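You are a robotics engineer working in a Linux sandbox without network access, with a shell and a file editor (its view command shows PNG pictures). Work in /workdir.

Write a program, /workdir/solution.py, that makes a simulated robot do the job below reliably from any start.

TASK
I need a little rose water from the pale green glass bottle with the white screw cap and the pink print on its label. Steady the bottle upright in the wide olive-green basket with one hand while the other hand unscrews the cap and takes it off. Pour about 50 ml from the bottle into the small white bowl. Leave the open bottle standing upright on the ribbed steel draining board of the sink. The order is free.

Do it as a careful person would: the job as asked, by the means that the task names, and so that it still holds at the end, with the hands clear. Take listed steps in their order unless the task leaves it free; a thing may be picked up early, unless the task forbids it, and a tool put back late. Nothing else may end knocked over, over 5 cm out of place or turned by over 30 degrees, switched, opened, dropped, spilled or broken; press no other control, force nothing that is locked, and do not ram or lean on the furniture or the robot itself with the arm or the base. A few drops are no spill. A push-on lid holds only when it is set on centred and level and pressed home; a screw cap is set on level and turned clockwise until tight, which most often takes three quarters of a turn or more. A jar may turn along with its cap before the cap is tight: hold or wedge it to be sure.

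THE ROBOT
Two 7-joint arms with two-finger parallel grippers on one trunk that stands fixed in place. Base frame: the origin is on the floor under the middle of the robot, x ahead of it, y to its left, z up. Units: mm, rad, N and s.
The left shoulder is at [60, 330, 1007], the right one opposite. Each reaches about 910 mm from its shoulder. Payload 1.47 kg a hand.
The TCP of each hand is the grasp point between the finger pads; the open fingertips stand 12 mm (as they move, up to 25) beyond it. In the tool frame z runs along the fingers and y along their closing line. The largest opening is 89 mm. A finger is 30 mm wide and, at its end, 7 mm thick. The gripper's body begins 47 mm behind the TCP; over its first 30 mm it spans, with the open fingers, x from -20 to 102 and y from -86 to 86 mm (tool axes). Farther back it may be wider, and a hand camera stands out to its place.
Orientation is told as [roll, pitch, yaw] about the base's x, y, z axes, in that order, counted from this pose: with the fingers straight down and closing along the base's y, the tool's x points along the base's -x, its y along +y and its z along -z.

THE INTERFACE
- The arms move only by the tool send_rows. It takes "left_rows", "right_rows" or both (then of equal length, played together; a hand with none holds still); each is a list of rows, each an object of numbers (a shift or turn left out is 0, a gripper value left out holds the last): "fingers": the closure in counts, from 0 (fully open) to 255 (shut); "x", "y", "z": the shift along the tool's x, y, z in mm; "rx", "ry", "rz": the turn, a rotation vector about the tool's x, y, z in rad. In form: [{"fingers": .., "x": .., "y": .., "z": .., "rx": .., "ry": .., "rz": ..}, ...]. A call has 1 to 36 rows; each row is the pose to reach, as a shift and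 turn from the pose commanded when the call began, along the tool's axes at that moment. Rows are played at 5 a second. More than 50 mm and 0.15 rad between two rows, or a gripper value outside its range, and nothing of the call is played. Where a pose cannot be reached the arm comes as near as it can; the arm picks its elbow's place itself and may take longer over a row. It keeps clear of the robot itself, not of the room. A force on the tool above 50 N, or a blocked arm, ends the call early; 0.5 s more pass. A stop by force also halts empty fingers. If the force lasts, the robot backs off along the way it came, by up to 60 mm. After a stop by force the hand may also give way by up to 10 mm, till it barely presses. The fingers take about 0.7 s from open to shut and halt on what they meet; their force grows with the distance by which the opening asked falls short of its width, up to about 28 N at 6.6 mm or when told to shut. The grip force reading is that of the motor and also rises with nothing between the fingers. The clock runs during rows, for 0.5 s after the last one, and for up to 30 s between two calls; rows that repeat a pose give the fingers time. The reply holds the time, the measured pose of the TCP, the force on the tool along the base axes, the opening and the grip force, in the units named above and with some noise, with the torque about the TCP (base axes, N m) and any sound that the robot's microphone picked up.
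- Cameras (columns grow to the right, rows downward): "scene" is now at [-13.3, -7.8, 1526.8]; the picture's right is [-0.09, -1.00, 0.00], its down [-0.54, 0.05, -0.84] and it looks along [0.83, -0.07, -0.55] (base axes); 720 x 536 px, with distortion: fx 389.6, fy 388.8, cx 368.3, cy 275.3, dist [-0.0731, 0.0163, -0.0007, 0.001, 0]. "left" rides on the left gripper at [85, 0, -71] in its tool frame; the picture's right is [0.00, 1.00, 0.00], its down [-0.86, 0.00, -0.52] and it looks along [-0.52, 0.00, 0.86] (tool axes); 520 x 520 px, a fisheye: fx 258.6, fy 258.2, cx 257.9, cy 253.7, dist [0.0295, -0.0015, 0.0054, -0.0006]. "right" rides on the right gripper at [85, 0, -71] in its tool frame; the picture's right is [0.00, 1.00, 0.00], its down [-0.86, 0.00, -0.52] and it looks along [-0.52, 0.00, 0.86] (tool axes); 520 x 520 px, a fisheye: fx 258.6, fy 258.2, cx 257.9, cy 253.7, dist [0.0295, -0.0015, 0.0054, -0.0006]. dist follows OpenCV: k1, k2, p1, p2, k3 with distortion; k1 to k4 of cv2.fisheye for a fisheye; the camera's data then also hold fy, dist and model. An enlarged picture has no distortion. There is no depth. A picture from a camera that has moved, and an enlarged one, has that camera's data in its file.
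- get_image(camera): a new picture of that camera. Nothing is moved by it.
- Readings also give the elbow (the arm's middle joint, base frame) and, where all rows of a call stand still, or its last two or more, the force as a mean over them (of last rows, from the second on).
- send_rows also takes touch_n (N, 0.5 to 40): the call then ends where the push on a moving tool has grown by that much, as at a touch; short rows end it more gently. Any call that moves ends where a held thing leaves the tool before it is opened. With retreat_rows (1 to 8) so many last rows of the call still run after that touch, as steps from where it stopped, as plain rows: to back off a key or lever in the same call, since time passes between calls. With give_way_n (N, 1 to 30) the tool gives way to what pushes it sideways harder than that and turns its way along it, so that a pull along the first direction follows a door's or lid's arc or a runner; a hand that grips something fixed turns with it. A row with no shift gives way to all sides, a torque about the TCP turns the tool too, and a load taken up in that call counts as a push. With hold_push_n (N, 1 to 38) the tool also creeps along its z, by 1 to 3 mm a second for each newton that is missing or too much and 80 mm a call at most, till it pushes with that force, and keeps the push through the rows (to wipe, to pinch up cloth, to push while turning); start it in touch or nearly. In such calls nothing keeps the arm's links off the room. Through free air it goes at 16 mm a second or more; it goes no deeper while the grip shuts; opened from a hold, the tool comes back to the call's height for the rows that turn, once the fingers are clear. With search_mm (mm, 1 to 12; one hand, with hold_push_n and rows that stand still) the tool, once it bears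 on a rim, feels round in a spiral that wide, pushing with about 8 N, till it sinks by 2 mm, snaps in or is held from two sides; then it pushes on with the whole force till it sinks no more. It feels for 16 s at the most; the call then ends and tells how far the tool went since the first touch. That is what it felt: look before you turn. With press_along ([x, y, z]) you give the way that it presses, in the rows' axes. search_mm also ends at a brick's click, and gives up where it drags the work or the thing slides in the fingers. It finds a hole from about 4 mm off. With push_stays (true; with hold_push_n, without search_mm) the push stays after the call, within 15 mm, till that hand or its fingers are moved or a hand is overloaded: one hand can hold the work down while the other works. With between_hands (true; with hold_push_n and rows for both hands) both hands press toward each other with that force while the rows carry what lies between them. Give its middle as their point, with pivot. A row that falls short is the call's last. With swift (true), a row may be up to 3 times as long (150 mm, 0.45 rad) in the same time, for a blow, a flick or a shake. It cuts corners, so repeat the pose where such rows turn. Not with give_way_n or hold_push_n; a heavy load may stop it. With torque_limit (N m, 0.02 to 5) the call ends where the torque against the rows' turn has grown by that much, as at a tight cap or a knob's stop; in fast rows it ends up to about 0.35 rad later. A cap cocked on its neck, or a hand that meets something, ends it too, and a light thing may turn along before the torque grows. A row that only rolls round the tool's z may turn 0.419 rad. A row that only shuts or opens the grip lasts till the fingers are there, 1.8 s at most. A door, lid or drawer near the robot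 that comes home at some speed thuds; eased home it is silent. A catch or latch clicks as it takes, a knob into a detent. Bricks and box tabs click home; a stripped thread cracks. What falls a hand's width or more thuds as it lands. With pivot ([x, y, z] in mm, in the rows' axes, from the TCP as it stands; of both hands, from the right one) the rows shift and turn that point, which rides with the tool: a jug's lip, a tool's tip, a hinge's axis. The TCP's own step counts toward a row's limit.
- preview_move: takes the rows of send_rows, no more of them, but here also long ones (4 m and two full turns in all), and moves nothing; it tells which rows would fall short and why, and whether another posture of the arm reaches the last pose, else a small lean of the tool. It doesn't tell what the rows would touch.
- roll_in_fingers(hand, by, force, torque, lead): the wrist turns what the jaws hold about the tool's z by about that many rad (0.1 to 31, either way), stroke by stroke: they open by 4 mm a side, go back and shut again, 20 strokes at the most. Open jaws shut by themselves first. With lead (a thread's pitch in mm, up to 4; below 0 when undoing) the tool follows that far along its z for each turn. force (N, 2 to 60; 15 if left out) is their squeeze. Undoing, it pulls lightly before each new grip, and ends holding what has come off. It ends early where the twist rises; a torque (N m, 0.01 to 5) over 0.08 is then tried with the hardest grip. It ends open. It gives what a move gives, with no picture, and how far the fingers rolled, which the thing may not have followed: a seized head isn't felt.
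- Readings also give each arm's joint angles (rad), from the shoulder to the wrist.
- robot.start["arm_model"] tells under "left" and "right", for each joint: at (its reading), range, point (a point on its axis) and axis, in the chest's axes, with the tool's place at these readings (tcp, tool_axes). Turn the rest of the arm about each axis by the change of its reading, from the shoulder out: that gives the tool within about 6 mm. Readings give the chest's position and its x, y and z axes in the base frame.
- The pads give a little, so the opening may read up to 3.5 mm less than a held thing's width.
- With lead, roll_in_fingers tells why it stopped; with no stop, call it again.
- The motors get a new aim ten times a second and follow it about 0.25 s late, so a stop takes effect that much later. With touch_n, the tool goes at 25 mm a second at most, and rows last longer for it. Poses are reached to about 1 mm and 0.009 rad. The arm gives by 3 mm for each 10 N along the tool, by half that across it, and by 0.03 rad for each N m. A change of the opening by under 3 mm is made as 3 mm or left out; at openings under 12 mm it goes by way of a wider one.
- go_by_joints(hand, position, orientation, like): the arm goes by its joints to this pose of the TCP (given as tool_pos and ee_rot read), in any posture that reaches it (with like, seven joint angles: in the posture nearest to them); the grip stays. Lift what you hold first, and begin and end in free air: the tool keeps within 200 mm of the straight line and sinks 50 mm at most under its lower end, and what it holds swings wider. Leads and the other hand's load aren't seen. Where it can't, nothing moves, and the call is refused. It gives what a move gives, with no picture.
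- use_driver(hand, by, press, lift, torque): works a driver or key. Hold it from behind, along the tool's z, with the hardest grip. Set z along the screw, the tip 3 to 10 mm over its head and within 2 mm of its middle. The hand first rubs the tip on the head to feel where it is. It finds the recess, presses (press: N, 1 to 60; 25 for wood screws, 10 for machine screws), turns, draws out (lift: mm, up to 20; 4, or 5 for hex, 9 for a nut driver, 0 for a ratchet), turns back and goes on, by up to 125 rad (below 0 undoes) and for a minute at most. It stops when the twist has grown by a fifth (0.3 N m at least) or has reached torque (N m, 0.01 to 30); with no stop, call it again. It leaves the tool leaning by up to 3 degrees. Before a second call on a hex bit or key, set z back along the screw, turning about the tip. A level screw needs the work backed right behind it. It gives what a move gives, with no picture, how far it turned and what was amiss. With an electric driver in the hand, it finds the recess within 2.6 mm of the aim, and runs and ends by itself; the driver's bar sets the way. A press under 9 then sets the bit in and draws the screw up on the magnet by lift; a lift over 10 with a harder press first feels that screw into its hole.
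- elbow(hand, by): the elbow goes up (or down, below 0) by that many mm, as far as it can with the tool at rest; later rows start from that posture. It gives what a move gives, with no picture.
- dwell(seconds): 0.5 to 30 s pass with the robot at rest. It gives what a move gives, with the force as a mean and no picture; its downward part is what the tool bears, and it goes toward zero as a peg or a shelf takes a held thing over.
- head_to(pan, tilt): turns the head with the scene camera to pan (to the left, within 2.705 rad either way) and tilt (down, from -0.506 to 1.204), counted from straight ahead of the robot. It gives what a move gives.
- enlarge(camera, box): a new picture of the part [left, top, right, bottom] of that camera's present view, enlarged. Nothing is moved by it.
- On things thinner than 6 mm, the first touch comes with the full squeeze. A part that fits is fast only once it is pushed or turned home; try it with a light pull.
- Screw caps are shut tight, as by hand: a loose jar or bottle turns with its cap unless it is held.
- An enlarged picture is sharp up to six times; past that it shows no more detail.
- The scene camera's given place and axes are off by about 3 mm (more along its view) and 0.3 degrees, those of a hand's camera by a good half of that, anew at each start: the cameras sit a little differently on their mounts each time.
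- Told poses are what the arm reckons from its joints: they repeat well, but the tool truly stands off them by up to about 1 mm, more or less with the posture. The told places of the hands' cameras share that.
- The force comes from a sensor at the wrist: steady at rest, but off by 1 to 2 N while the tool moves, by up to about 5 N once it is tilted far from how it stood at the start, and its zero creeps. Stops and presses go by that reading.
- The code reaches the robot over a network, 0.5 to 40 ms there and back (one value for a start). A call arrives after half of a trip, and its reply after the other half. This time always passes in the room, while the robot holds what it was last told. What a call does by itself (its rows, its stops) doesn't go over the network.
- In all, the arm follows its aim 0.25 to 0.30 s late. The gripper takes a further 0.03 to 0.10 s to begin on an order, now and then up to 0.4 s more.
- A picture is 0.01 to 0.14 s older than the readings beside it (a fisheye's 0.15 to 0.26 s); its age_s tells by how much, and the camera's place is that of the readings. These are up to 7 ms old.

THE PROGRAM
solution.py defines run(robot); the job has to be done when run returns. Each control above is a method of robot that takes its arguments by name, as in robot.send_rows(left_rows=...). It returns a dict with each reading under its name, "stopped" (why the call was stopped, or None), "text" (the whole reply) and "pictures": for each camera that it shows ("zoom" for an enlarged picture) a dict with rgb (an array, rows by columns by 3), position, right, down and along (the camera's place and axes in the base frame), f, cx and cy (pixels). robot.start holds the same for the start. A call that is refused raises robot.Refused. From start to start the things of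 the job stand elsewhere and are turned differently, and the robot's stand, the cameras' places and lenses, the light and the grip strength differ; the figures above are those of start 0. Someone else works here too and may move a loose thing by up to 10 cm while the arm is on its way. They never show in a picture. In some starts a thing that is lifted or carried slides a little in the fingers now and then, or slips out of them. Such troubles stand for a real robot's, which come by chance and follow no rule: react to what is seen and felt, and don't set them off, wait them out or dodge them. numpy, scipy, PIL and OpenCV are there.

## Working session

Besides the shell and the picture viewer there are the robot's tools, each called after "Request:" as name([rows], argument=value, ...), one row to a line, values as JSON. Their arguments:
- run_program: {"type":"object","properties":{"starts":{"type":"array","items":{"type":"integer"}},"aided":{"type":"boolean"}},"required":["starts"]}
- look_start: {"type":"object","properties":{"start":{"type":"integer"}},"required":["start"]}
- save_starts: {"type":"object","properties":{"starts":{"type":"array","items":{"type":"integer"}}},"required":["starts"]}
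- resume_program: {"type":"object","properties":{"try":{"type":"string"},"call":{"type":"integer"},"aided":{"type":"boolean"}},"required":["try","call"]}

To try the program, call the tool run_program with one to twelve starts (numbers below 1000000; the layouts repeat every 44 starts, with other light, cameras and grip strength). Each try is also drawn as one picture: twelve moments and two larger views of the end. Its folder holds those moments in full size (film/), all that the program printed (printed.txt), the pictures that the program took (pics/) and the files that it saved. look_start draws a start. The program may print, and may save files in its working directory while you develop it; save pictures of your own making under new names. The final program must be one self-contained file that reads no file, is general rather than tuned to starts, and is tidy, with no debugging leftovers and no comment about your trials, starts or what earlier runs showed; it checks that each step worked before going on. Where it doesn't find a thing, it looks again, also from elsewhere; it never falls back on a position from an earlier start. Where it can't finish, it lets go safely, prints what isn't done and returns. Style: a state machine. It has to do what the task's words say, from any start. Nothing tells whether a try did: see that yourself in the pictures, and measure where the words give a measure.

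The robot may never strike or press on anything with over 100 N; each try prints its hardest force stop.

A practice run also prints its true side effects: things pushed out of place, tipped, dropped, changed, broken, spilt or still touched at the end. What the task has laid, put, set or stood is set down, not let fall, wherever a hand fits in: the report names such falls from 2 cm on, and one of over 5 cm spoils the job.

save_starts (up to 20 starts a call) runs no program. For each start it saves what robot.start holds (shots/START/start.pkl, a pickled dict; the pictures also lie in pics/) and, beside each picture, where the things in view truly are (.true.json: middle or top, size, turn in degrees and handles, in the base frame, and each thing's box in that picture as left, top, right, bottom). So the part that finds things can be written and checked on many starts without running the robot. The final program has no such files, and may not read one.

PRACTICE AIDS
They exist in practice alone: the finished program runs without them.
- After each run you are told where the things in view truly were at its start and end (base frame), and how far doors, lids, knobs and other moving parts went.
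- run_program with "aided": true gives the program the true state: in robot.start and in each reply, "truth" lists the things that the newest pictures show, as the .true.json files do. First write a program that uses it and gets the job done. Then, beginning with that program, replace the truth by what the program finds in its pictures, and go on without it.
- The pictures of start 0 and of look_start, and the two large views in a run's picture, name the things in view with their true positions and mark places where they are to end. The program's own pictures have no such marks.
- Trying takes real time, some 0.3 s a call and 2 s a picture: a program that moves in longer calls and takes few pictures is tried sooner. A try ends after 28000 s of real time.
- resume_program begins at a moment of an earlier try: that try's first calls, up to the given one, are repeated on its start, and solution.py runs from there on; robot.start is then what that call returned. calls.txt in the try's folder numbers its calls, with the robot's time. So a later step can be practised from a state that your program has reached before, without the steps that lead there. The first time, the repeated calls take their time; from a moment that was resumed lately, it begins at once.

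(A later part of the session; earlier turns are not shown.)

```bash
cd /workdir; ls; ls src dev runs; cat src/00_head.py
```

```text
dev
pics
runs
shots
solution.py
src
start0
tab.py
dev:
e1.py
e2.py
e3.py
e4.py
e5.py
e6.py
e7.py
job_truth.py
k1.py
k2.py
k3.py
lib.py
m1.py
m2.py
mont.py

runs:
002_start1
004_start0
005_start0
006_start0
007_start0
008_start0
009_start0
010_start0
011_start0
012_start0
013_start4

src:
00_head.py
10_view.py
30_hand.py
"""Pour about 50 ml of rose water into the white bowl and leave the bottle on the draining board.

The left hand steadies the bottle in the basket while the right hand turns the cap off from the
side, stroke by stroke, and lays it on the board. The left hand pours, watched by the right
hand's camera, and stands the bottle back in the basket, because the board is beyond its reach.
The right hand carries it on from there. Units: mm, N, s and ml; angles in degrees unless noted.
"""
import warnings
from collections import namedtuple

import cv2
import numpy as np
from scipy import ndimage
from scipy.spatial.transform import Rotation

UP = np.array([0.0, 0.0, 1.0])

# The bottle; heights count from its foot.
BOTTLE_RADIUS = 34.0
BOTTLE_OUTLINE = np.array([(0, 34), (35, 34), (70, 34), (105, 34), (140, 34), (160, 31), (185, 22),
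                           (211, 13), (248, 13)], float)
LIP_HEIGHT = 248.0
CAP_BOTTOM, CAP_TOP, CAP_RADIUS = 235.0, 251.0, 16.0

# The basket and the bowl; heights count from the worktop.
BASKET_RADIUS, BASKET_HEIGHT, BASKET_FLOOR = 150.0, 78.0, 4.0
BOWL_RADIUS, BOWL_HEIGHT = 55.0, 61.0
WORKTOP_GUESS = 900.0

# The grasps. A hand comes from the side with its camera up and its fingers dipping a little.
BODY_GRIP_HEIGHT, BODY_GRIP_DIP, BODY_GRIP_SHORT = 112.0, 14.0, 3.0
CAP_GRIP_HEIGHT, CAP_GRIP_DIP, CAP_GRIP_SHORT = 255.0, 30.0, 9.0
OPEN, ROUND_CAP, SHUT = 0, 125, 255

# The pour.
WANTED_ML = 50.0
NEWTON_PER_ML = 0.00981

SHOULDER = {"left": np.array([60.0, 330.0, 1007.0]), "right": np.array([60.0, -330.0, 1007.0])}
CAMERA_IN_TOOL, CAMERA_DIP = np.array([85.0, 0.0, -71.0]), 31.2


class Failed(Exception):
    """A step that could not be done."""


# ---------------------------------------------------------------------------------------------
# Geometry
# ---------------------------------------------------------------------------------------------

Pose = namedtuple("Pose", "p R")
FINGERS_DOWN = np.diag([-1.0, 1.0, -1.0])


def unit(v):
    return np.asarray(v, float) / np.linalg.norm(v)


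def turn(rotvec):
    return Rotation.from_rotvec(rotvec).as_matrix()


def rotvec(R):
    return Rotation.from_matrix(R).as_rotvec()


def heading(yaw):
    return np.array([np.cos(np.radians(yaw)), np.sin(np.radians(yaw)), 0.0])


def yaw_of(v):
    return float(np.degrees(np.arctan2(v[1], v[0])))


def apart(a, b):
    """The level distance between two points."""
    return float(np.hypot(a[0] - b[0], a[1] - b[1]))


def at_height(p, z):
    return np.array([p[0], p[1], z])


def from_side(yaw, dip):
    """Tool axes with the camera up and the fingers pointing along yaw, dip below the level."""
    z = np.cos(np.radians(dip)) * heading(yaw) - np.sin(np.radians(dip)) * UP
    y = heading(yaw - 90)
    return np.column_stack([np.cross(y, z), y, z])


def shifted(pose, back=0.0, up=0.0):
    return Pose(pose.p - back * pose.R[:, 2] + up * UP, pose.R)


def blend(a, b, t):
    return Pose(a.p + t * (b.p - a.p), turn(t * rotvec(b.R @ a.R.T)) @ a.R)


def reach_to_spare(hand, pose):
    """How much farther the wrist could go from the shoulder with the tool at this pose."""
    wrist = pose.R.T @ (pose.p - SHOULDER[hand]) - [0, 0, 247]
    return 649 - np.hypot(wrist[2], np.hypot(wrist[0], wrist[1]) - 76)


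class Bottle(namedtuple("Bottle", "foot axis")):
    """Where the bottle is, in the base frame or in the frame of the hand that holds it."""

    def at(self, height):
        return self.foot + height * self.axis

    @property
    def tilt(self):
        return float(np.degrees(np.arccos(np.clip(self.axis[2], -1, 1))))

    def in_tool(self, pose):
        return Bottle(pose.R.T @ (self.foot - pose.p), pose.R.T @ self.axis)

    def in_base(self, pose):
        return Bottle(pose.p + pose.R @ self.foot, pose.R @ self.axis)

    def skin(self):
        """Points all over the glass."""
        u = unit(np.cross(self.axis, [0.3, 1.0, 0.1]))
        v = np.cross(self.axis, u)
        angles = np.arange(16) * np.pi / 8
        ring = np.outer(np.cos(angles), u) + np.outer(np.sin(angles), v)
        return np.vstack([self.at(h) + r * ring for h, r in BOTTLE_OUTLINE])


HAND_CORNERS = np.array(
    [(sx * x, sy * y, z) for sx in (-1, 1) for sy in (-1, 1) for x, y, z in
     [(15, 48, 18), (15, 55, -20), (8, 82, -62), (24, 50, -48), (38, 48, -150), (45, 45, -250)]]
    + [(x, sy * 17, z) for sy in (-1, 1) for x, z in
       [(-56, -82), (-56, -118), (109, -85), (93, -63), (72, -75)]], float)
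```

```bash
cd /workdir; cat src/10_view.py src/30_hand.py
```

```text
# ---------------------------------------------------------------------------------------------
# Pictures
# ---------------------------------------------------------------------------------------------

class View:
    """A picture with its camera."""

    def __init__(self, picture):
        self.rgb = np.asarray(picture["rgb"], np.float32)
        self.shape = self.rgb.shape[:2]
        self.position = np.array(picture["position"], float)
        self.axes = Rotation.from_matrix([picture["right"], picture["down"], picture["along"]]).as_matrix()
        self.f = picture["f"]
        self.focal = np.array([self.f, picture.get("fy", self.f)])
        self.centre = np.array([picture["cx"], picture["cy"]])
        self.dist = np.array(picture.get("dist", np.zeros(5)), float)
        self.fisheye = picture.get("model") == "fisheye"

    def project(self, points):
        """The pixels [column, row] of points in the base frame."""
        x, y, z = np.moveaxis((np.asarray(points, float) - self.position) @ self.axes.T, -1, 0)
        if self.fisheye:
            r = np.hypot(x, y) + 1e-9
            angle = np.arctan2(r, z)
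            scale = angle * np.polyval([*self.dist[::-1], 1], angle ** 2) / r
            u, v = x * scale, y * scale
        else:
            k1, k2, p1, p2, k3 = self.dist
            x, y = x / np.maximum(z, 1), y / np.maximum(z, 1)
            r2 = np.minimum(x * x + y * y, 4)
            scale = np.polyval([k3, k2, k1, 1], r2)
            u = x * scale + 2 * p1 * x * y + p2 * (r2 + 2 * x * x)
            v = y * scale + p1 * (r2 + 2 * y * y) + 2 * p2 * x * y
        return np.stack([u, v], -1) * self.focal + self.centre

    def on_level(self, pixels, z):
        """Where the rays through the pixels meet the height z."""
        plain = ((np.reshape(pixels, (-1, 1, 2)) - self.centre) / self.focal).astype(float)
        undistort = cv2.fisheye.undistortPoints if self.fisheye else cv2.undistortPoints
        plain = undistort(plain, np.eye(3), self.dist)[:, 0]
        rays = np.c_[plain, np.ones(len(plain))] @ self.axes
        return self.position + rays * ((z - self.position[2]) / rays[:, 2:])

    def sample(self, image, pixels):
        """The values of an image of this view at the pixels; NaN beyond its borders."""
        return ndimage.map_coordinates(image, [pixels[..., 1], pixels[..., 0]], order=1, cval=np.nan)


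# ---------------------------------------------------------------------------------------------
# The robot
# ---------------------------------------------------------------------------------------------

class Body:
    """The robot's controls, with its newest readings."""

    def __init__(self, robot):
        self.robot = robot
        self.readings = robot.start

    def call(self, control, **arguments):
        reply = getattr(self.robot, control)(**arguments)
        if "left_tool_pos" in reply:
            self.readings = reply
        return reply

    def view(self, camera):
        return View(self.call("get_image", camera=camera)["pictures"][camera])

    def close_up(self, camera, wide, point, radius):
        """An enlarged view of what lies within radius of a point, given a wide view from there."""
        u, v = wide.project(point)
        half = radius * wide.f / np.linalg.norm(point - wide.position)
        rows, columns = wide.shape
        box = np.clip([u - half, v - half, u + half, v + half], 0, [columns, rows, columns, rows])
        if min(box[2] - box[0], box[3] - box[1]) < half:
            return None
        reply = self.call("enlarge", camera=camera, box=[int(round(side)) for side in box])
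        return View(reply["pictures"]["zoom"])


class Hand:
    """One arm, moved by poses in the base frame."""

    def __init__(self, body, name):
        self.body, self.name = body, name
        self.aim = self.pose

    def reading(self, what):
        return self.body.readings[f"{self.name}_{what}"]

    @property
    def pose(self):
        R = Rotation.from_euler("xyz", self.reading("ee_rot")).as_matrix() @ FINGERS_DOWN
        return Pose(np.array(self.reading("tool_pos"), float), R)

    @property
    def opening(self):
        return self.reading("grip_width")

    def play(self, poses, fingers=None, **options):
        """Goes through the poses, one a row. Tells whether the last one was reached."""
        for first in range(0, len(poses), 36):
            part = poses[first:first + 36]
            rows = []
            for pose in part:
                step = np.r_[self.aim.R.T @ (pose.p - self.aim.p), rotvec(self.aim.R.T @ pose.R)]
                rows.append(dict(zip(("x", "y", "z", "rx", "ry", "rz"), map(float, step))))
                if fingers is not None:
                    rows[-1]["fingers"] = fingers
            stopped = self.body.call("send_rows", **{self.name + "_rows": rows}, **options)["stopped"]
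            now, self.aim = self.pose, part[-1]
            if stopped or (np.linalg.norm(now.p - self.aim.p) > 7
                           or np.linalg.norm(rotvec(now.R @ self.aim.R.T)) > 0.05):
                self.aim = now
                return False
        return True

    def move(self, *stations, step=35.0, swing=0.11, **options):
        """Goes through the stations in straight lines, easing in and out."""
        stations = [self.aim, *stations]
        lengths = [max(np.linalg.norm(b.p - a.p) / step, np.linalg.norm(rotvec(b.R @ a.R.T)) / swing, 1e-6)
                   for a, b in zip(stations, stations[1:])]
        marks = np.r_[0, np.cumsum(lengths)]
        count = int(np.ceil(marks[-1])) + (2 if marks[-1] > 1 else 0)
        speed = np.minimum(1, np.minimum(np.arange(count) + 1, np.arange(count)[::-1] + 1) / 3)
        poses = []
        for mark in np.cumsum(speed) / speed.sum() * marks[-1]:
            i = min(np.searchsorted(marks, mark, side="right"), len(lengths)) - 1
            poses.append(blend(stations[i], stations[i + 1], (mark - marks[i]) / lengths[i]))
        return self.play(poses, **options)

    def go(self, *stations, **options):
        """A move that has to arrive."""
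        if not self.move(*stations, **options) and not self.move(stations[-1], **options):
            raise Failed(f"the {self.name} hand did not get to {stations[-1].p.round()}")

    def swing_to(self, pose, posture):
        with warnings.catch_warnings():
            warnings.simplefilter("ignore")
            angles = Rotation.from_matrix(pose.R @ FINGERS_DOWN).as_euler("xyz")
        self.body.call("go_by_joints", hand=self.name, position=pose.p.tolist(),
                       orientation=angles.tolist(), like=list(posture))
        self.aim = pose if np.linalg.norm(self.pose.p - pose.p) < 4 else self.pose

    def grip(self, fingers):
        self.body.call("send_rows", **{self.name + "_rows": [{"fingers": fingers}]})

    def force(self, seconds=0.5):
        """The mean force on the tool at rest."""
        self.body.call("dwell", seconds=seconds)
        return np.array(self.reading("mean force"))
```

```bash
cd /workdir; cat dev/job_truth.py; cat dev/mont.py
```

```text
READY = {"left": (Pose(np.array([470.0, 400.0, 1140.0]), from_side(-20, 14)), [-0.9, 0.0, 0.7, 2.5, 0.0, -0.7, -0.5]),
         "right": (Pose(np.array([450.0, -400.0, 1220.0]), from_side(15, 25)), [0.3, -0.9, -0.3, 2.5, 0.0, 0.3, -0.3])}
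import pickle
def run(robot):
    body = Body(robot); L, Rt = Hand(body, 'left'), Hand(body, 'right')
    T = {}; n = [0]
    call = body.call
    def logged(control, **k):
        o = call(control, **k)
        for t in o.get('truth', []): T[t['name']] = t
        if o.get('stopped'): print('   stop', o['time_s'], o['stopped'][:90])
        extra = [l for l in o['text'].split('\n') if not l.startswith(('left_', 'right_', 'time_s', 'chest', 'head', 'stopped', 'truth'))]
        if extra and control not in ('get_image', 'enlarge'): print('   text', extra[:3])
        if control in ('get_image', 'enlarge'):
            n[0] += 1
            pic = list(o['pictures'].values())[0]
            pickle.dump(dict(pic, truth={t['name']: t for t in o.get('truth', [])}, allt=dict(T), left=tuple(L.pose), rightp=tuple(Rt.pose), t=o['time_s']), open('%s_%s%s.pkl' % (tag[0], k['camera'], '_z%d' % n[0] if control == 'enlarge' else ''), 'wb'))
        return o
    body.call = logged; tag = ['x']
    def view(cam, t): tag[0] = t; return body.view(cam)
    def rep(h, t): print(t, body.readings['time_s'], h.name[0], h.pose.p, 'F', h.reading('contact_force'), 'w', h.opening, h.reading('grasp_force'), 'q', np.round(h.reading('joint angles'), 1).tolist())
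    def tb(): return Bottle(np.array(T['bottle of rose water']['centre']) - 124 * UP, UP)
    def tw(): return np.array(T['white bowl']['centre'])
    def inhand(h, t):
        b = T['bottle of rose water']; print('  inhand', t, (h.pose.R.T @ (b['centre'] - h.pose.p)).round(1), 'tilt', b['tilt'], 'w', h.opening, h.reading('grasp_force'), 'bowl', tw())
    for h in (Rt, L): h.swing_to(*READY[h.name]); rep(h, 'ready')
    body.call('head_to', pan=0.0, tilt=0.58)
    sc = view('scene', 'a0'); b = tb(); C = b.foot.copy(); top = 890
    body.close_up('scene', sc, b.at(125), 170); body.close_up('scene', sc, tw(), 130); body.close_up('scene', sc, at_height(C + [0, -260, 0], 890), 230)
    view('left', 'a0'); view('right', 'a0')
    def take(h, yaw, t):
        R = from_side(yaw, BODY_GRIP_DIP)
        for back, up in ((150, 60), (75, 20)):
            b = tb(); g = Pose(b.at(BODY_GRIP_HEIGHT) - BODY_GRIP_SHORT * R[:, 2], R)
            h.go(shifted(g, back, up)); view(h.name, '%s%d' % (t, back)); print(t, back, tb().foot)
        b = tb(); g = Pose(b.at(BODY_GRIP_HEIGHT) - BODY_GRIP_SHORT * R[:, 2], R)
        h.move(g, step=12, touch_n=5); f = h.force(); h.grip(SHUT); rep(h, 'gripped')
        return b.in_tool(h.pose), f
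    held, tare = take(L, yaw_of(C - SHOULDER['left']) - 8, 'b')
    b = tb(); mid = yaw_of(b.foot - SHOULDER['right'])
    def cap(yaw, up=0):
        R = from_side(yaw, CAP_GRIP_DIP); return Pose(b.at(CAP_GRIP_HEIGHT + up) - CAP_GRIP_SHORT * R[:, 2], R)
    half = max(a for a in range(15, 36) if a == 15 or reach_to_spare('right', cap(mid + a)) > 14); print('half', half, mid)
    Rt.go(shifted(cap(mid + half), 110), fingers=OPEN); view('right', 'c0'); view('scene', 'c0'); b = tb()
    Rt.go(shifted(cap(mid - half), 70)); view('right', 'c1'); b = tb(); print('cap', T['lid']['centre'])
    Rt.move(cap(mid - half), step=12, touch_n=5, fingers=ROUND_CAP); view('right', 'c2')
    rise = 0
    for k in range(14):
        Rt.grip(SHUT); f0 = Rt.reading('contact_force')
        Rt.play([cap(mid + a * half, rise + (a + 1) * half / 75) for a in np.linspace(-1, 1, 12)[1:]]); rise += half / 37.5 * 0.8
        f1 = Rt.reading('contact_force')
        free = Rt.move(cap(mid + half, rise + 12), step=3, touch_n=4)
        print('stroke', k, f0, f1, Rt.opening, free, np.round(Rt.reading('joint angles'), 1).tolist())
        if free: break
        Rt.move(cap(mid + half, rise)); Rt.grip(ROUND_CAP)
        Rt.play([cap(mid + a * half, rise) for a in np.linspace(1, -1, 10)[1:]])
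    Rt.go(cap(mid + half, 45)); view('right', 'c3'); rep(Rt, 'cap off')
    R = from_side(10, CAP_GRIP_DIP); spot = at_height(C + [20, -330, 0], top)
    over = Pose(spot + (CAP_GRIP_HEIGHT - CAP_BOTTOM) * UP - CAP_GRIP_SHORT * R[:, 2], R)
    Rt.go(shifted(over, 0, 270), shifted(over, 0, 20)); view('right', 'd0'); rep(Rt, 'over')
    Rt.move(shifted(over, 0, -8), step=2, touch_n=3); rep(Rt, 'cap down'); Rt.grip(100); Rt.go(shifted(Rt.aim, 0, 30), shifted(over, 100, 200), fingers=None); Rt.grip(OPEN)
    view('right', 'd1'); print('lid', T['lid'])
    # pour
    held = tb().in_tool(L.pose)
    L.go(shifted(L.aim, 0, 100), step=20); w = L.force() - tare; print('weight', w)
    W = tw()
    def floor(P):
        f = np.where(P[:, 0] > C[0] - 185, top, 0.)
        f = np.where(np.hypot(*(P - C)[:, :2].T) < BASKET_RADIUS + 15, top + BASKET_HEIGHT, f)
        f = np.where(np.hypot(*(P - W)[:, :2].T) < BOWL_RADIUS + 12, np.maximum(f, top + BOWL_HEIGHT), f)
        return np.where((P[:, 1] > C[1] + 400) & (P[:, 0] > C[0] - 160), np.where(P[:, 0] > C[0] + 90, top + 100, top + 50), f)
    def pour(yaw, tilt):
        d = heading(yaw + 90); R = turn(np.radians(tilt) * np.cross(UP, d)) @ from_side(yaw, BODY_GRIP_DIP)
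        Rm = turn(np.radians(max(tilt, 60)) * np.cross(UP, d)) @ from_side(yaw, BODY_GRIP_DIP)
        p = at_height(W + 3 * d - Rm @ held.at(LIP_HEIGHT), 0)
        P = p + np.vstack([HAND_CORNERS, held.skin()]) @ R.T
        f = floor(P) if tilt > 60 else np.maximum(floor(P), top + BASKET_HEIGHT + 8)
        z = max((f + 14 - P[:, 2]).max(), top + BOWL_HEIGHT + 42 - (R @ held.at(LIP_HEIGHT))[2])
        return Pose(p + z * UP, R)
    def cost(yaw):
        spare = min(reach_to_spare('left', pour(yaw, t)) for t in (0, 60, 80, 100))
        return held.in_base(pour(yaw, 88)).at(LIP_HEIGHT)[2] + 5 * max(0, 25 - spare) + 0.5 * abs(yaw + 48)
    yaw = min(range(-70, -30, 3), key=cost); print('pour yaw', yaw, cost(yaw), [reach_to_spare('left', pour(yaw, t)).round() for t in (0, 60, 80, 100)])
    L.go(Pose(at_height(pour(yaw, 0).p, L.aim.p[2]), pour(yaw, 0).R), step=25); rep(L, 'beside')
    L.go(*[pour(yaw, t) for t in range(10, 61, 10)], step=20, swing=0.08); rep(L, 'tilt60')
    def watch():
        best = None
        for az in range(40, 100, 5):
            for far in (230, 260, 300, 340):
                eye = at_height(W - far * heading(az), top + 385); R = from_side(min(az, (az + yaw_of(eye - SHOULDER['right'])) / 2), 22)
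                pose = Pose(eye - R @ CAMERA_IN_TOOL, R)
                c = abs(az - (yaw + 90 + 50)) + 0.1 * far + 5 * max(0, 30 - reach_to_spare('right', pose)) + max(0, pose.p[0] - C[0] - 70)
                if best is None or c < best[0]: best = c, pose, az, far
        print('watch', best[0], best[2:]); return best[1]
    wp = watch(); Rt.go(Pose(at_height(Rt.aim.p, wp.p[2] + 30), Rt.aim.R), wp); rep(Rt, 'watch')
    wide = view('right', 'e60'); inhand(L, 60); W = tw(); body.close_up('right', wide, W + 15 * UP, 75)
    poured = 0; tilt = 60; f_start = None
    while poured < 45 and tilt < 115:
        tilt += 1 if poured > 3 or tilt >= 84 else 2
        L.move(pour(yaw, tilt)); t0 = body.readings['time_s']
        f = [L.force()[2], L.force()[2]]
        if tilt in (70, 80): wide = view('right', 'e%d' % tilt); inhand(L, tilt); body.close_up('right', wide, W + 15 * UP, 75)
        if f[1] - f[0] > 0.025 or poured > 3:
            while f[-1] - f[-2] > 0.015 or len(f) < 4:
                if poured + (f[-1] - f[0]) / NEWTON_PER_ML > 45: break
                f.append(L.force()[2])
            poured += (f[-1] - f[0] + 1.0 * (f[1] - f[0])) / NEWTON_PER_ML
            tag[0] = 'p%d' % tilt; body.close_up('right', wide, W + 15 * UP, 75)
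        if tilt > 78 or poured: print('  tilt', tilt, f, round(poured))
    view('right', 'e90'); inhand(L, tilt)
    L.move(pour(yaw, tilt - 8)); print('after', [L.force()[2] for i in range(2)]); tag[0] = 'q0'; body.close_up('right', wide, W + 15 * UP, 75)
    L.move(pour(yaw, 60)); wide = view('right', 'q1'); body.close_up('right', wide, W + 15 * UP, 75); inhand(L, 60)
    Rg = from_side(yaw_of(C - SHOULDER['right']) + 8, BODY_GRIP_DIP)
    Rt.go(shifted(Pose(C + 112 * UP, Rg), 260, 110))
    L.go(*[pour(yaw, t) for t in range(50, -1, -10)], step=20, swing=0.08)
    R = from_side(yaw_of(C - SHOULDER['left']) - 8, BODY_GRIP_DIP); down = Pose(C - R @ held.foot, R)
    L.go(shifted(L.aim, 0, 10), shifted(down, 0, 100), shifted(down, 0, 30), step=25); view('right', 'f0'); inhand(L, 'over basket'); print('weight', L.force() - tare)
    L.move(shifted(down, 0, -20), step=3, touch_n=5); rep(L, 'down'); print(L.force() - tare, L.pose.p - down.p)
    L.grip(OPEN); L.go(shifted(L.aim, 75, 25), shifted(L.aim, 220, 110)); view('left', 'f1'); print(T['bottle of rose water'])
    held, tare = take(Rt, yaw_of(C - SHOULDER['right']) + 8, 'g')
    Rt.go(shifted(Rt.aim, 0, 100), step=20); print('weight', Rt.force() - tare)
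    R = from_side(10, BODY_GRIP_DIP); down = Pose(at_height(C + [-67, -250, 0], top) - R @ held.foot, R)
    Rt.go(shifted(down, 0, 104), shifted(down, 0, 30), step=25); view('left', 'h0'); view('scene', 'h0'); inhand(Rt, 'over board')
    Rt.move(shifted(down, 0, -20), step=3, touch_n=5); rep(Rt, 'down'); print(Rt.force() - tare, Rt.pose.p - down.p)
    Rt.grip(OPEN); Rt.go(shifted(Rt.aim, 75, 25), shifted(Rt.aim, 180, 110)); view('right', 'h1'); print(T['bottle of rose water'])
    L.go(READY['left'][0]); sc = view('scene', 'i0'); body.close_up('scene', sc, W, 90)
import sys,pickle,numpy as np,cv2
def load(f):
    if f.endswith('.pkl'): return pickle.load(open(f,'rb'))['rgb'][:,:,::-1].copy()
    return cv2.imread(f)
def mont(fs,out,cols,h=540):
    ims=[load(f) if isinstance(f,str) else f for f in fs]
    ims=[cv2.resize(i,(int(i.shape[1]*h/i.shape[0]),h),interpolation=cv2.INTER_AREA if i.shape[0]>h else cv2.INTER_CUBIC) for i in ims]
    w=max(i.shape[1] for i in ims); rows=-(-len(ims)//cols)
    M=np.zeros((rows*h,cols*w,3),np.uint8)
    for k,i in enumerate(ims): M[k//cols*h:k//cols*h+h,k%cols*w:k%cols*w+i.shape[1]]=i
    cv2.imwrite(out,M)
if __name__=='__main__': mont(sys.argv[4:],sys.argv[1],int(sys.argv[2]),int(sys.argv[3]))
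```

```bash
cd /workdir; sed -i "s/t=o\['time_s'\]/t=body.readings['time_s']/; s/print('   stop', o\['time_s'\]/print('   stop', body.readings['time_s']/" dev/job_truth.py; cat src/00_head.py src/10_view.py src/30_hand.py dev/job_truth.py > solution.py; cat dev/lib.py | head -80; df -h /workdir | tail -1; du -sh runs
```

```text
import numpy as np, cv2, pickle, time
from scipy.spatial.transform import Rotation as Rot
np.set_printoptions(precision=3, suppress=True, linewidth=160)
DOWN = np.diag([-1.0, 1.0, -1.0])
Z = np.array([0, 0, 1.0])
def unit(v):
    v = np.asarray(v, float); return v / np.linalg.norm(v)
def turn(v): return Rot.from_rotvec(v).as_matrix()
def rotvec(R): return Rot.from_matrix(R).as_rotvec()
def from_rpy(a): return Rot.from_euler('xyz', a).as_matrix() @ DOWN
def to_rpy(R):
    import warnings
    with warnings.catch_warnings():
        warnings.simplefilter('ignore')
        return Rot.from_matrix(R @ DOWN).as_euler('xyz')
def side(yaw, dip):
    """camera up; fingers point along yaw, dipped by dip (deg)"""
    y, d = np.radians(yaw), np.radians(dip)
    z = np.array([np.cos(y) * np.cos(d), np.sin(y) * np.cos(d), -np.sin(d)])
    yy = np.array([np.sin(y), -np.cos(y), 0])
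    return np.column_stack([np.cross(yy, z), yy, z])
class Arm:
    def __init__(s, start, hand):
        m = start['arm_model'][hand]
        s.at = np.array(m['at']); s.rng = np.array(m['range'])
        c = np.array(start['chest position'], float)
        s.pt = np.array(m['point']) + c; s.ax = np.array([unit(a) for a in m['axis']])
        s.tcp = np.array(m['tcp']) + c; s.R = Rot.from_matrix(np.array(m['tool_axes']).T).as_matrix()
    def fk(s, q):
        R = np.eye(3); t = np.zeros(3); P = []; A = []
        Rs = Rot.from_rotvec(s.ax * (q - s.at)[:, None]).as_matrix()
        for i in range(7):
            P.append(R @ s.pt[i] + t); A.append(R @ s.ax[i])
            t = R @ (s.pt[i] - Rs[i] @ s.pt[i]) + t; R = R @ Rs[i]
        return R @ s.tcp + t, R @ s.R, np.array(P), np.array(A)
    def ik(s, p, R, q, n=100, pull=None):
        q = np.array(q, float)
        for k in range(n):
            pp, RR, P, A = s.fk(q)
            e = np.r_[(p - pp) / 300, rotvec(R @ RR.T)]
            if np.linalg.norm(e) < 3e-4 and (pull is None or k > 30): return q, True
            J = np.vstack([np.cross(A, pp - P).T / 300, A.T])
            Ji = J.T @ np.linalg.inv(J @ J.T + 1e-3 * np.eye(6))
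            d = Ji @ e
            if pull is not None and k <= 30: d += (np.eye(7) - np.linalg.pinv(J) @ J) @ (pull - q) * 0.3
            d *= min(1, 0.3 / (np.abs(d).max() + 1e-9))
            q = np.clip(q + d, s.rng[:, 0] + 0.03, s.rng[:, 1] - 0.03)
        return q, False
MODEL = {'arm_model': {'left': {'at': [0.69272, -0.23684, 0.00454, 1.21859, 0.0014, 2.1595, -2.44398], 'range': [[-3.05433, 3.05433], [-2.02458, 2.05949], [-3.05433, 3.05433], [-0.05236, 3.15905], [-3.05433, 3.05433], [-1.65806, 3.10669], [-3.05433, 3.05433]], 'point': [[60.0, 330.0, 0.0], [60.0, 330.0, 0.0], [7.1, 373.9, 284.8], [46.2, 341.1, 297.1], [231.4, 185.7, 551.9], [231.4, 185.7, 551.9], [289.6, 136.8, 454.9]], 'axis': [[0.0, 0.0, -1.0], [0.6386, 0.7695, 0.0], [0.1805, -0.1498, -0.9721], [0.642, 0.7667, 0.0011], [-0.6371, 0.5343, -0.5555], [0.6427, 0.7662, -0.0001], [-0.0001, 0.0003, 1.0]], 'slides': [False, False, False, False, False, False, False], 'tcp': [289.7, 136.8, 305.1], 'tool_axes': [[-1.0, 0.0004, -0.0001], [0.0004, 1.0, -0.0003], [0.0001, -0.0003, -1.0]]}, 'right': {'at': [1.29277, -0.39305, -0.52238, 1.49941, -0.20874, 1.97903, -2.42391], 'range': [[-3.05433, 3.05433], [-2.02458, 2.05949], [-3.05433, 3.05433], [-0.05236, 3.15905], [-3.05433, 3.05433], [-1.65806, 3.10669], [-3.05433, 3.05433]], 'point': [[60.0, -330.0, 0.0], [60.0, -330.0, 0.0], [29.2, -437.9, 270.7], [65.9, -404.7, 288.1], [290.3, -229.5, 493.6], [290.3, -229.5, 493.6], [347.4, -179.3, 396.6]], 'axis': [[0.0, 0.0, 1.0], [-0.9616, 0.2745, 0.0], [-0.1052, -0.3683, 0.9237], [-0.7068, 0.6811, 0.1911], [0.6903, 0.605, 0.3969], [-0.6594, 0.7518, 0.0009], [-0.0007, 0.0006, -1.0]], 'slides': [False, False, False, False, False, False, False], 'tcp': [347.3, -179.2, 246.8], 'tool_axes': [[-1.0, -0.0023, 0.0007], [-0.0023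, 1.0, 0.0006], [-0.0007, 0.0006, -1.0]]}}, 'chest position': [-0.0, 0.0, 1007.0]}
class Bot:
    def __init__(s, robot):
        s.r = robot; s.last = robot.start; s.arm = {}
        st = robot.start if 'arm_model' in robot.start else MODEL
        s.cmd = {h: s.pose(h) for h in ('left', 'right')}
        if st: s.arm = {h: Arm(st, h) for h in ('left', 'right')}
        s.n = 0
    def do(s, name, **k):
        out = getattr(s.r, name)(**k)
        if 'left_tool_pos' in out: s.last = out
        return out
    def pose(s, h): return np.array(s.last[h + '_tool_pos'], float), from_rpy(s.last[h + '_ee_rot'])
    def q(s, h): return np.array(s.last[h + '_joint angles'])
    def rows(s, h, poses, fingers=None):
        p0, R0 = s.cmd[h]; out = []
        for p, R in poses:
            d = R0.T @ (p - p0); w = rotvec(R0.T @ R)
            r = dict(zip(('x', 'y', 'z', 'rx', 'ry', 'rz'), map(float, np.r_[d, w])))
            if fingers is not None: r['fingers'] = fingers
            out.append(r)
        return out
    def line(s, a, b, step=30, ang=0.1):
        w = rotvec(b[1] @ a[1].T)
        n = max(1, int(np.ceil(max(np.linalg.norm(b[0] - a[0]) / step, np.linalg.norm(w) / ang))))
        return [(a[0] + (b[0] - a[0]) * t, turn(w * t) @ a[1]) for t in np.arange(1, n + 1) / n]
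    def path(s, h, poses, fingers=None, **k):
        for i in range(0, len(poses), 36):
            out = s.do('send_rows', **{h + '_rows': s.rows(h, poses[i:i + 36], fingers)}, **k)
            s.cmd[h] = s.pose(h) if out['stopped'] else poses[i:i + 36][-1]
            if out['stopped']: print('STOP', out['stopped'][:60]); break
        return out
/dev/vda        252G  1.7G   80G   3% /
160M	runs
```

Request:
run_program(starts=[4], aided=true)

```text
start 4: the program crashed; ended at 218 s after 175 calls; force stops 0; side effects: fridge door is still touched; bottle rose water is still touched; picture: runs/014_start4/film.png
truly, at the start (base frame, mm): bottle of rose water middle [810.0, -60.0, 1018.0], turned -90.0 degrees; white bowl middle [949.0, 206.0, 920.0], turned 104.0 degrees; draining board top [790.0, -200.0, 890.0], turned -90.0 degrees
truly, at the end (base frame, mm): bottle of rose water middle [744.0, -312.0, 1014.0], turned -109.0 degrees; white bowl middle [949.0, 206.0, 920.0], turned 104.0 degrees; draining board top [790.0, -200.0, 890.0], turned -90.0 degrees; lid middle [833.0, -393.0, 898.0], turned 144.0 degrees; herb basket middle [810.0, -60.0, 929.0], turned -90.0 degrees; tumbler middle [1051.0, -307.0, 963.0], turned -26.0 degrees; tumbler middle [1050.0, -228.0, 963.0], turned -132.0 degrees; tumbler middle [1050.0, -152.0, 963.0], turned -26.0 degrees; dish rack middle [1080.0, -190.0, 1039.0], turned -90.0 degrees; programme dial middle [646.0, -10.0, 765.0], turned to 0.0 degrees (shut 0.0, open 120.0); tumbler middle [1049.0, -74.0, 963.0], turned -40.0 degrees; cutlery cup middle [1130.0, -405.0, 945.0], turned -90.0 degrees; detergent drawer middle [717.0, 194.0, 763.0], slid to 0.0 (shut 0.0, open 160.0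)
truly, parts that move: programme dial turns from 0 (shut) to 120 (open) degrees: 0 at the start, 0 to 0 on the way, 0 at the end; detergent drawer slides from 0 (shut) to 160 (open) mm: 0 at the start, 0 to 0 on the way, 0 at the end; washer power key slides from 0 (shut) to 3 (open) mm: -0 at the start, -0 to -0 on the way, -0 at the end; washer start key slides from 0 (shut) to 3 (open) mm: -0 at the start, -0 to -0 on the way, -0 at the end
r', 'centre': [806.0, -59.0, 1018.0], 'size': [68.0, 68.0, 248.0], 'yaw': -90.0, 'tilt': 0, 'foot_top_z': [894.0, 1142.0]}
   text ["right joints allow a turn about the tool's z of: [2.443, -5.585]"]
g 150 [806. -59. 894.]
   text ["right joints allow a turn about the tool's z of: [2.443, -5.585]"]
g 75 [806. -59. 894.]
   text ["right joints allow a turn about the tool's z of: [2.443, -5.585]"]
   text ["right joints allow a turn about the tool's z of: [2.443, -5.585]"]
gripped 201.1 r [ 804.  -60. 1005.] F [0.2, 2.8, 0.9] w 67.3 27.6 q [2.6, -1.7, -1.4, 1.5, -2.5, 0.5, 0.8]
   text ["right joints allow a turn about the tool's z of: [2.618, -5.061]"]
weight [-0.05  0.01 -8.9 ]
   text ["right joints allow a turn about the tool's z of: [2.269, -5.585]"]
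  inhand over board [13.2  0.9 -0.1] tilt 0 w 67.3 27.6 bowl [949. 206. 920.]
   stop 212.4 stopped in row 14 (right hand): the force on the tool changed by as much as was asked; the
   text ["right joints allow a turn about the tool's z of: [2.269, -5.411]"]
down 212.4 r [ 740.8 -310.9 1001.2] F [-0.3, 0.5, -3.0] w 67.3 28.2 q [1.9, -1.7, -1.5, 2.0, -2.6, 0.7, 1.0]
[-0.08 -0.37 -4.23] [ 0.90041202 -0.11311835  0.22290489]
   text ["right joints allow a turn about the tool's z of: [2.269, -5.411]"]
   stop 216.6 stopped in row 3 (right hand): the arm was blocked; the commanded pose is now the measured
   text ["right joints allow a turn about the tool's z of: [2.269, -5.411]", 'the right upper arm leant on something, up to 30 N', 'stops so far: 1']
   stop 217.6 stopped in row 3 (right hand): the arm was blocked (upper arm on something outside); the c
   text ["right joints allow a turn about the tool's z of: [2.269, -5.411]", 'the right upper arm leant on something, up to 54 N', 'hardest press of base, trunk or arm so far: 51 N']
Traceback (most recent call last):
  File "solution.py", line 414, in run
    Rt.grip(OPEN); Rt.go(shifted(Rt.aim, 75, 25), shifted(Rt.aim, 180, 110)); view('right', 'h1'); print(T['bottle of rose water'])
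                   ~~~~~^^^^^^^^^^^^^^^^^^^^^^^^^^^^^^^^^^^^^^^^^^^^^^^^^^^^
  File "solution.py", line 271, in go
    raise Failed(f"the {self.name} hand did not get to {stations[-1].p.round()}")
<run_path>.Failed: the right hand did not get to [ 569. -341. 1157.]
```

```bash
cd /workdir; grep -v "joints allow" runs/014_start4/printed.txt | cut -c1-260
```

```text
ready 3.0 r [ 449.8 -400.5 1219.8] F [-0.3, 0.4, 0.6] w 88.9 0.2 q [0.3, -1.0, -0.5, 2.6, -0.0, 0.5, -0.4]
ready 5.7 l [ 469.4  399.7 1140.1] F [0.1, 0.3, -0.1] w 88.9 0.0 q [0.3, -0.9, -0.5, 2.7, 1.2, 0.2, -1.6]
b 150 [810. -60. 894.]
b 75 [810. -60. 894.]
gripped 19.1 l [ 807.5  -58.8 1007.3] F [0.3, 0.1, -0.1] w 67.3 28.0 q [0.6, 0.9, -0.2, 1.0, 2.3, 0.2, -2.1]
half 35 19.798876354524932
cap [810.0, -60.0, 1138.0]
   stop 34.9 stopped in row 4 (right hand): the force on the tool changed by as much as was asked; the 
stroke 0 [0.9, 3.0, 1.5] [0.2, 3.5, 1.3] 31.3 False [2.8, -1.4, -1.1, 1.0, -1.4, 1.0, -0.3]
   stop 44.9 stopped in row 4 (right hand): the force on the tool changed by as much as was asked; the 
stroke 1 [0.4, 3.2, 0.7] [-0.1, 2.8, 1.5] 31.3 False [2.8, -1.4, -1.1, 1.0, -1.4, 1.0, -0.3]
   stop 54.3 stopped in row 4 (right hand): the force on the tool changed by as much as was asked; the 
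stroke 2 [0.4, 2.2, 0.9] [-1.2, 3.7, 0.5] 31.3 False [2.8, -1.4, -1.1, 1.0, -1.4, 1.0, -0.3]
stroke 3 [0.0, 2.5, 0.8] [-1.2, 3.4, 0.5] 31.3 True [2.8, -1.4, -1.1, 0.9, -1.4, 1.1, -0.4]
cap off 66.6 r [ 805.1  -66.5 1198.2] F [-0.2, 0.2, 0.4] w 31.3 28.2 q [2.9, -1.3, -1.1, 0.8, -1.4, 1.1, -0.4]
over 71.2 r [ 825.5 -391.5  935.2] F [-0.1, 0.5, 0.4] w 31.3 27.8 q [2.1, -1.7, -1.5, 1.5, -2.1, 0.7, 0.5]
   stop 74.6 stopped in row 14 (right hand): the force on the tool changed by as much as was asked; the
cap down 74.6 r [ 825.4 -391.5  915.3] F [-0.4, 0.6, 1.4] w 31.3 28.1 q [2.1, -1.7, -1.5, 1.5, -2.2, 0.7, 0.5]
lid {'name': 'lid', 'centre': [833.0, -393.0, 898.0], 'size': [32.0, 32.0, 16.0], 'yaw': 144.0, 'tilt': 0, 'foot_top_z': [890.0, 906.0]}
weight [-0.02  0.09 -9.34]
pour yaw -46 1036.6077042425566 [np.float64(46.0), np.float64(29.0), np.float64(41.0), np.float64(42.0)]
beside 86.3 l [ 869.3  124.4 1108.3] F [0.3, 0.2, -9.3] w 67.0 28.0 q [0.2, 0.8, -0.2, 1.0, 1.6, 0.7, -1.6]
tilt60 90.4 l [ 868.3  125.3 1077. ] F [0.3, 0.5, -9.3] w 67.0 27.8 q [0.1, 0.9, -0.1, 0.9, 1.6, 1.0, -0.7]
watch 63.0 (65, 340)
watch 93.6 r [ 833.4  -79.3 1167.9] F [-0.6, 0.6, 0.6] w 88.9 0.1 q [2.8, -1.4, -1.2, 1.1, -1.6, 0.8, -0.0]
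  inhand 60 [10.8 -0.4  0.2] tilt 60 w 67.0 27.9 bowl [949. 206. 920.]
  inhand 70 [11.5  0.6  0.3] tilt 70 w 67.0 28.4 bowl [949. 206. 920.]
  inhand 80 [10.5  0.3  0.3] tilt 80 w 67.0 27.6 bowl [949. 206. 920.]
  tilt 80 [np.float64(-9.1), np.float64(-9.11)] 0
  tilt 82 [np.float64(-9.09), np.float64(-9.11)] 0
  tilt 84 [np.float64(-9.14), np.float64(-9.12)] 0
  tilt 85 [np.float64(-9.09), np.float64(-9.08)] 0
  tilt 86 [np.float64(-9.13), np.float64(-9.14)] 0
  tilt 87 [np.float64(-9.16), np.float64(-9.14)] 0
  tilt 88 [np.float64(-9.13), np.float64(-9.14)] 0
  tilt 89 [np.float64(-9.16), np.float64(-9.17)] 0
  tilt 90 [np.float64(-9.33), np.float64(-9.34)] 0
  tilt 91 [np.float64(-9.2), np.float64(-9.16), np.float64(-9.15), np.float64(-9.12), np.float64(-9.1), np.float64(-9.1)] 14
  tilt 92 [np.float64(-9.03), np.float64(-8.98), np.float64(-8.93), np.float64(-8.9), np.float64(-8.87), np.float64(-8.84), np.float64(-8.82), np.float64(-8.81)] 42
  tilt 93 [np.float64(-8.7), np.float64(-8.66)] 50
  inhand 93 [11.  -0.3 -0. ] tilt 93 w 67.0 27.4 bowl [949. 206. 920.]
after [np.float64(-8.6), np.float64(-8.6)]
  inhand 60 [11.9  0.3 -0.5] tilt 60 w 67.0 28.0 bowl [949. 206. 920.]
  inhand over basket [11.6  0.1 -0.6] tilt 0 w 67.0 28.3 bowl [949. 206. 920.]
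weight [ 0.22  0.1  -8.6 ]
   stop 184.9 stopped in row 15 (left hand): the force on the tool changed by as much as was asked; the 
down 184.9 l [ 804.2  -57.  1007.5] F [-0.2, 0.6, -3.6] w 67.0 27.9 q [0.6, 0.9, -0.2, 1.1, 2.2, 0.2, -2.1]
[ 0.69  0.29 -4.17] [-1.15764578 -0.17974903  0.31052701]
{'name': 'bottle of rose water', 'centre': [806.0, -59.0, 1018.0], 'size': [68.0, 68.0, 248.0], 'yaw': -90.0, 'tilt': 0, 'foot_top_z': [894.0, 1142.0]}
g 150 [806. -59. 894.]
g 75 [806. -59. 894.]
gripped 201.1 r [ 804.  -60. 1005.] F [0.2, 2.8, 0.9] w 67.3 27.6 q [2.6, -1.7, -1.4, 1.5, -2.5, 0.5, 0.8]
weight [-0.05  0.01 -8.9 ]
  inhand over board [13.2  0.9 -0.1] tilt 0 w 67.3 27.6 bowl [949. 206. 920.]
   stop 212.4 stopped in row 14 (right hand): the force on the tool changed by as much as was asked; the
down 212.4 r [ 740.8 -310.9 1001.2] F [-0.3, 0.5, -3.0] w 67.3 28.2 q [1.9, -1.7, -1.5, 2.0, -2.6, 0.7, 1.0]
[-0.08 -0.37 -4.23] [ 0.90041202 -0.11311835  0.22290489]
   stop 216.6 stopped in row 3 (right hand): the arm was blocked; the commanded pose is now the measured
   stop 217.6 stopped in row 3 (right hand): the arm was blocked (upper arm on something outside); the c
Traceback (most recent call last):
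  File "solution.py", line 414, in run
    Rt.grip(OPEN); Rt.go(shifted(Rt.aim, 75, 25), shifted(Rt.aim, 180, 110)); view('right', 'h1'); print(T['bottle of rose water'])
                   ~~~~~^^^^^^^^^^^^^^^^^^^^^^^^^^^^^^^^^^^^^^^^^^^^^^^^^^^^
  File "solution.py", line 271, in go
    raise Failed(f"the {self.name} hand did not get to {stations[-1].p.round()}")
<run_path>.Failed: the right hand did not get to [ 569. -341. 1157.]
```

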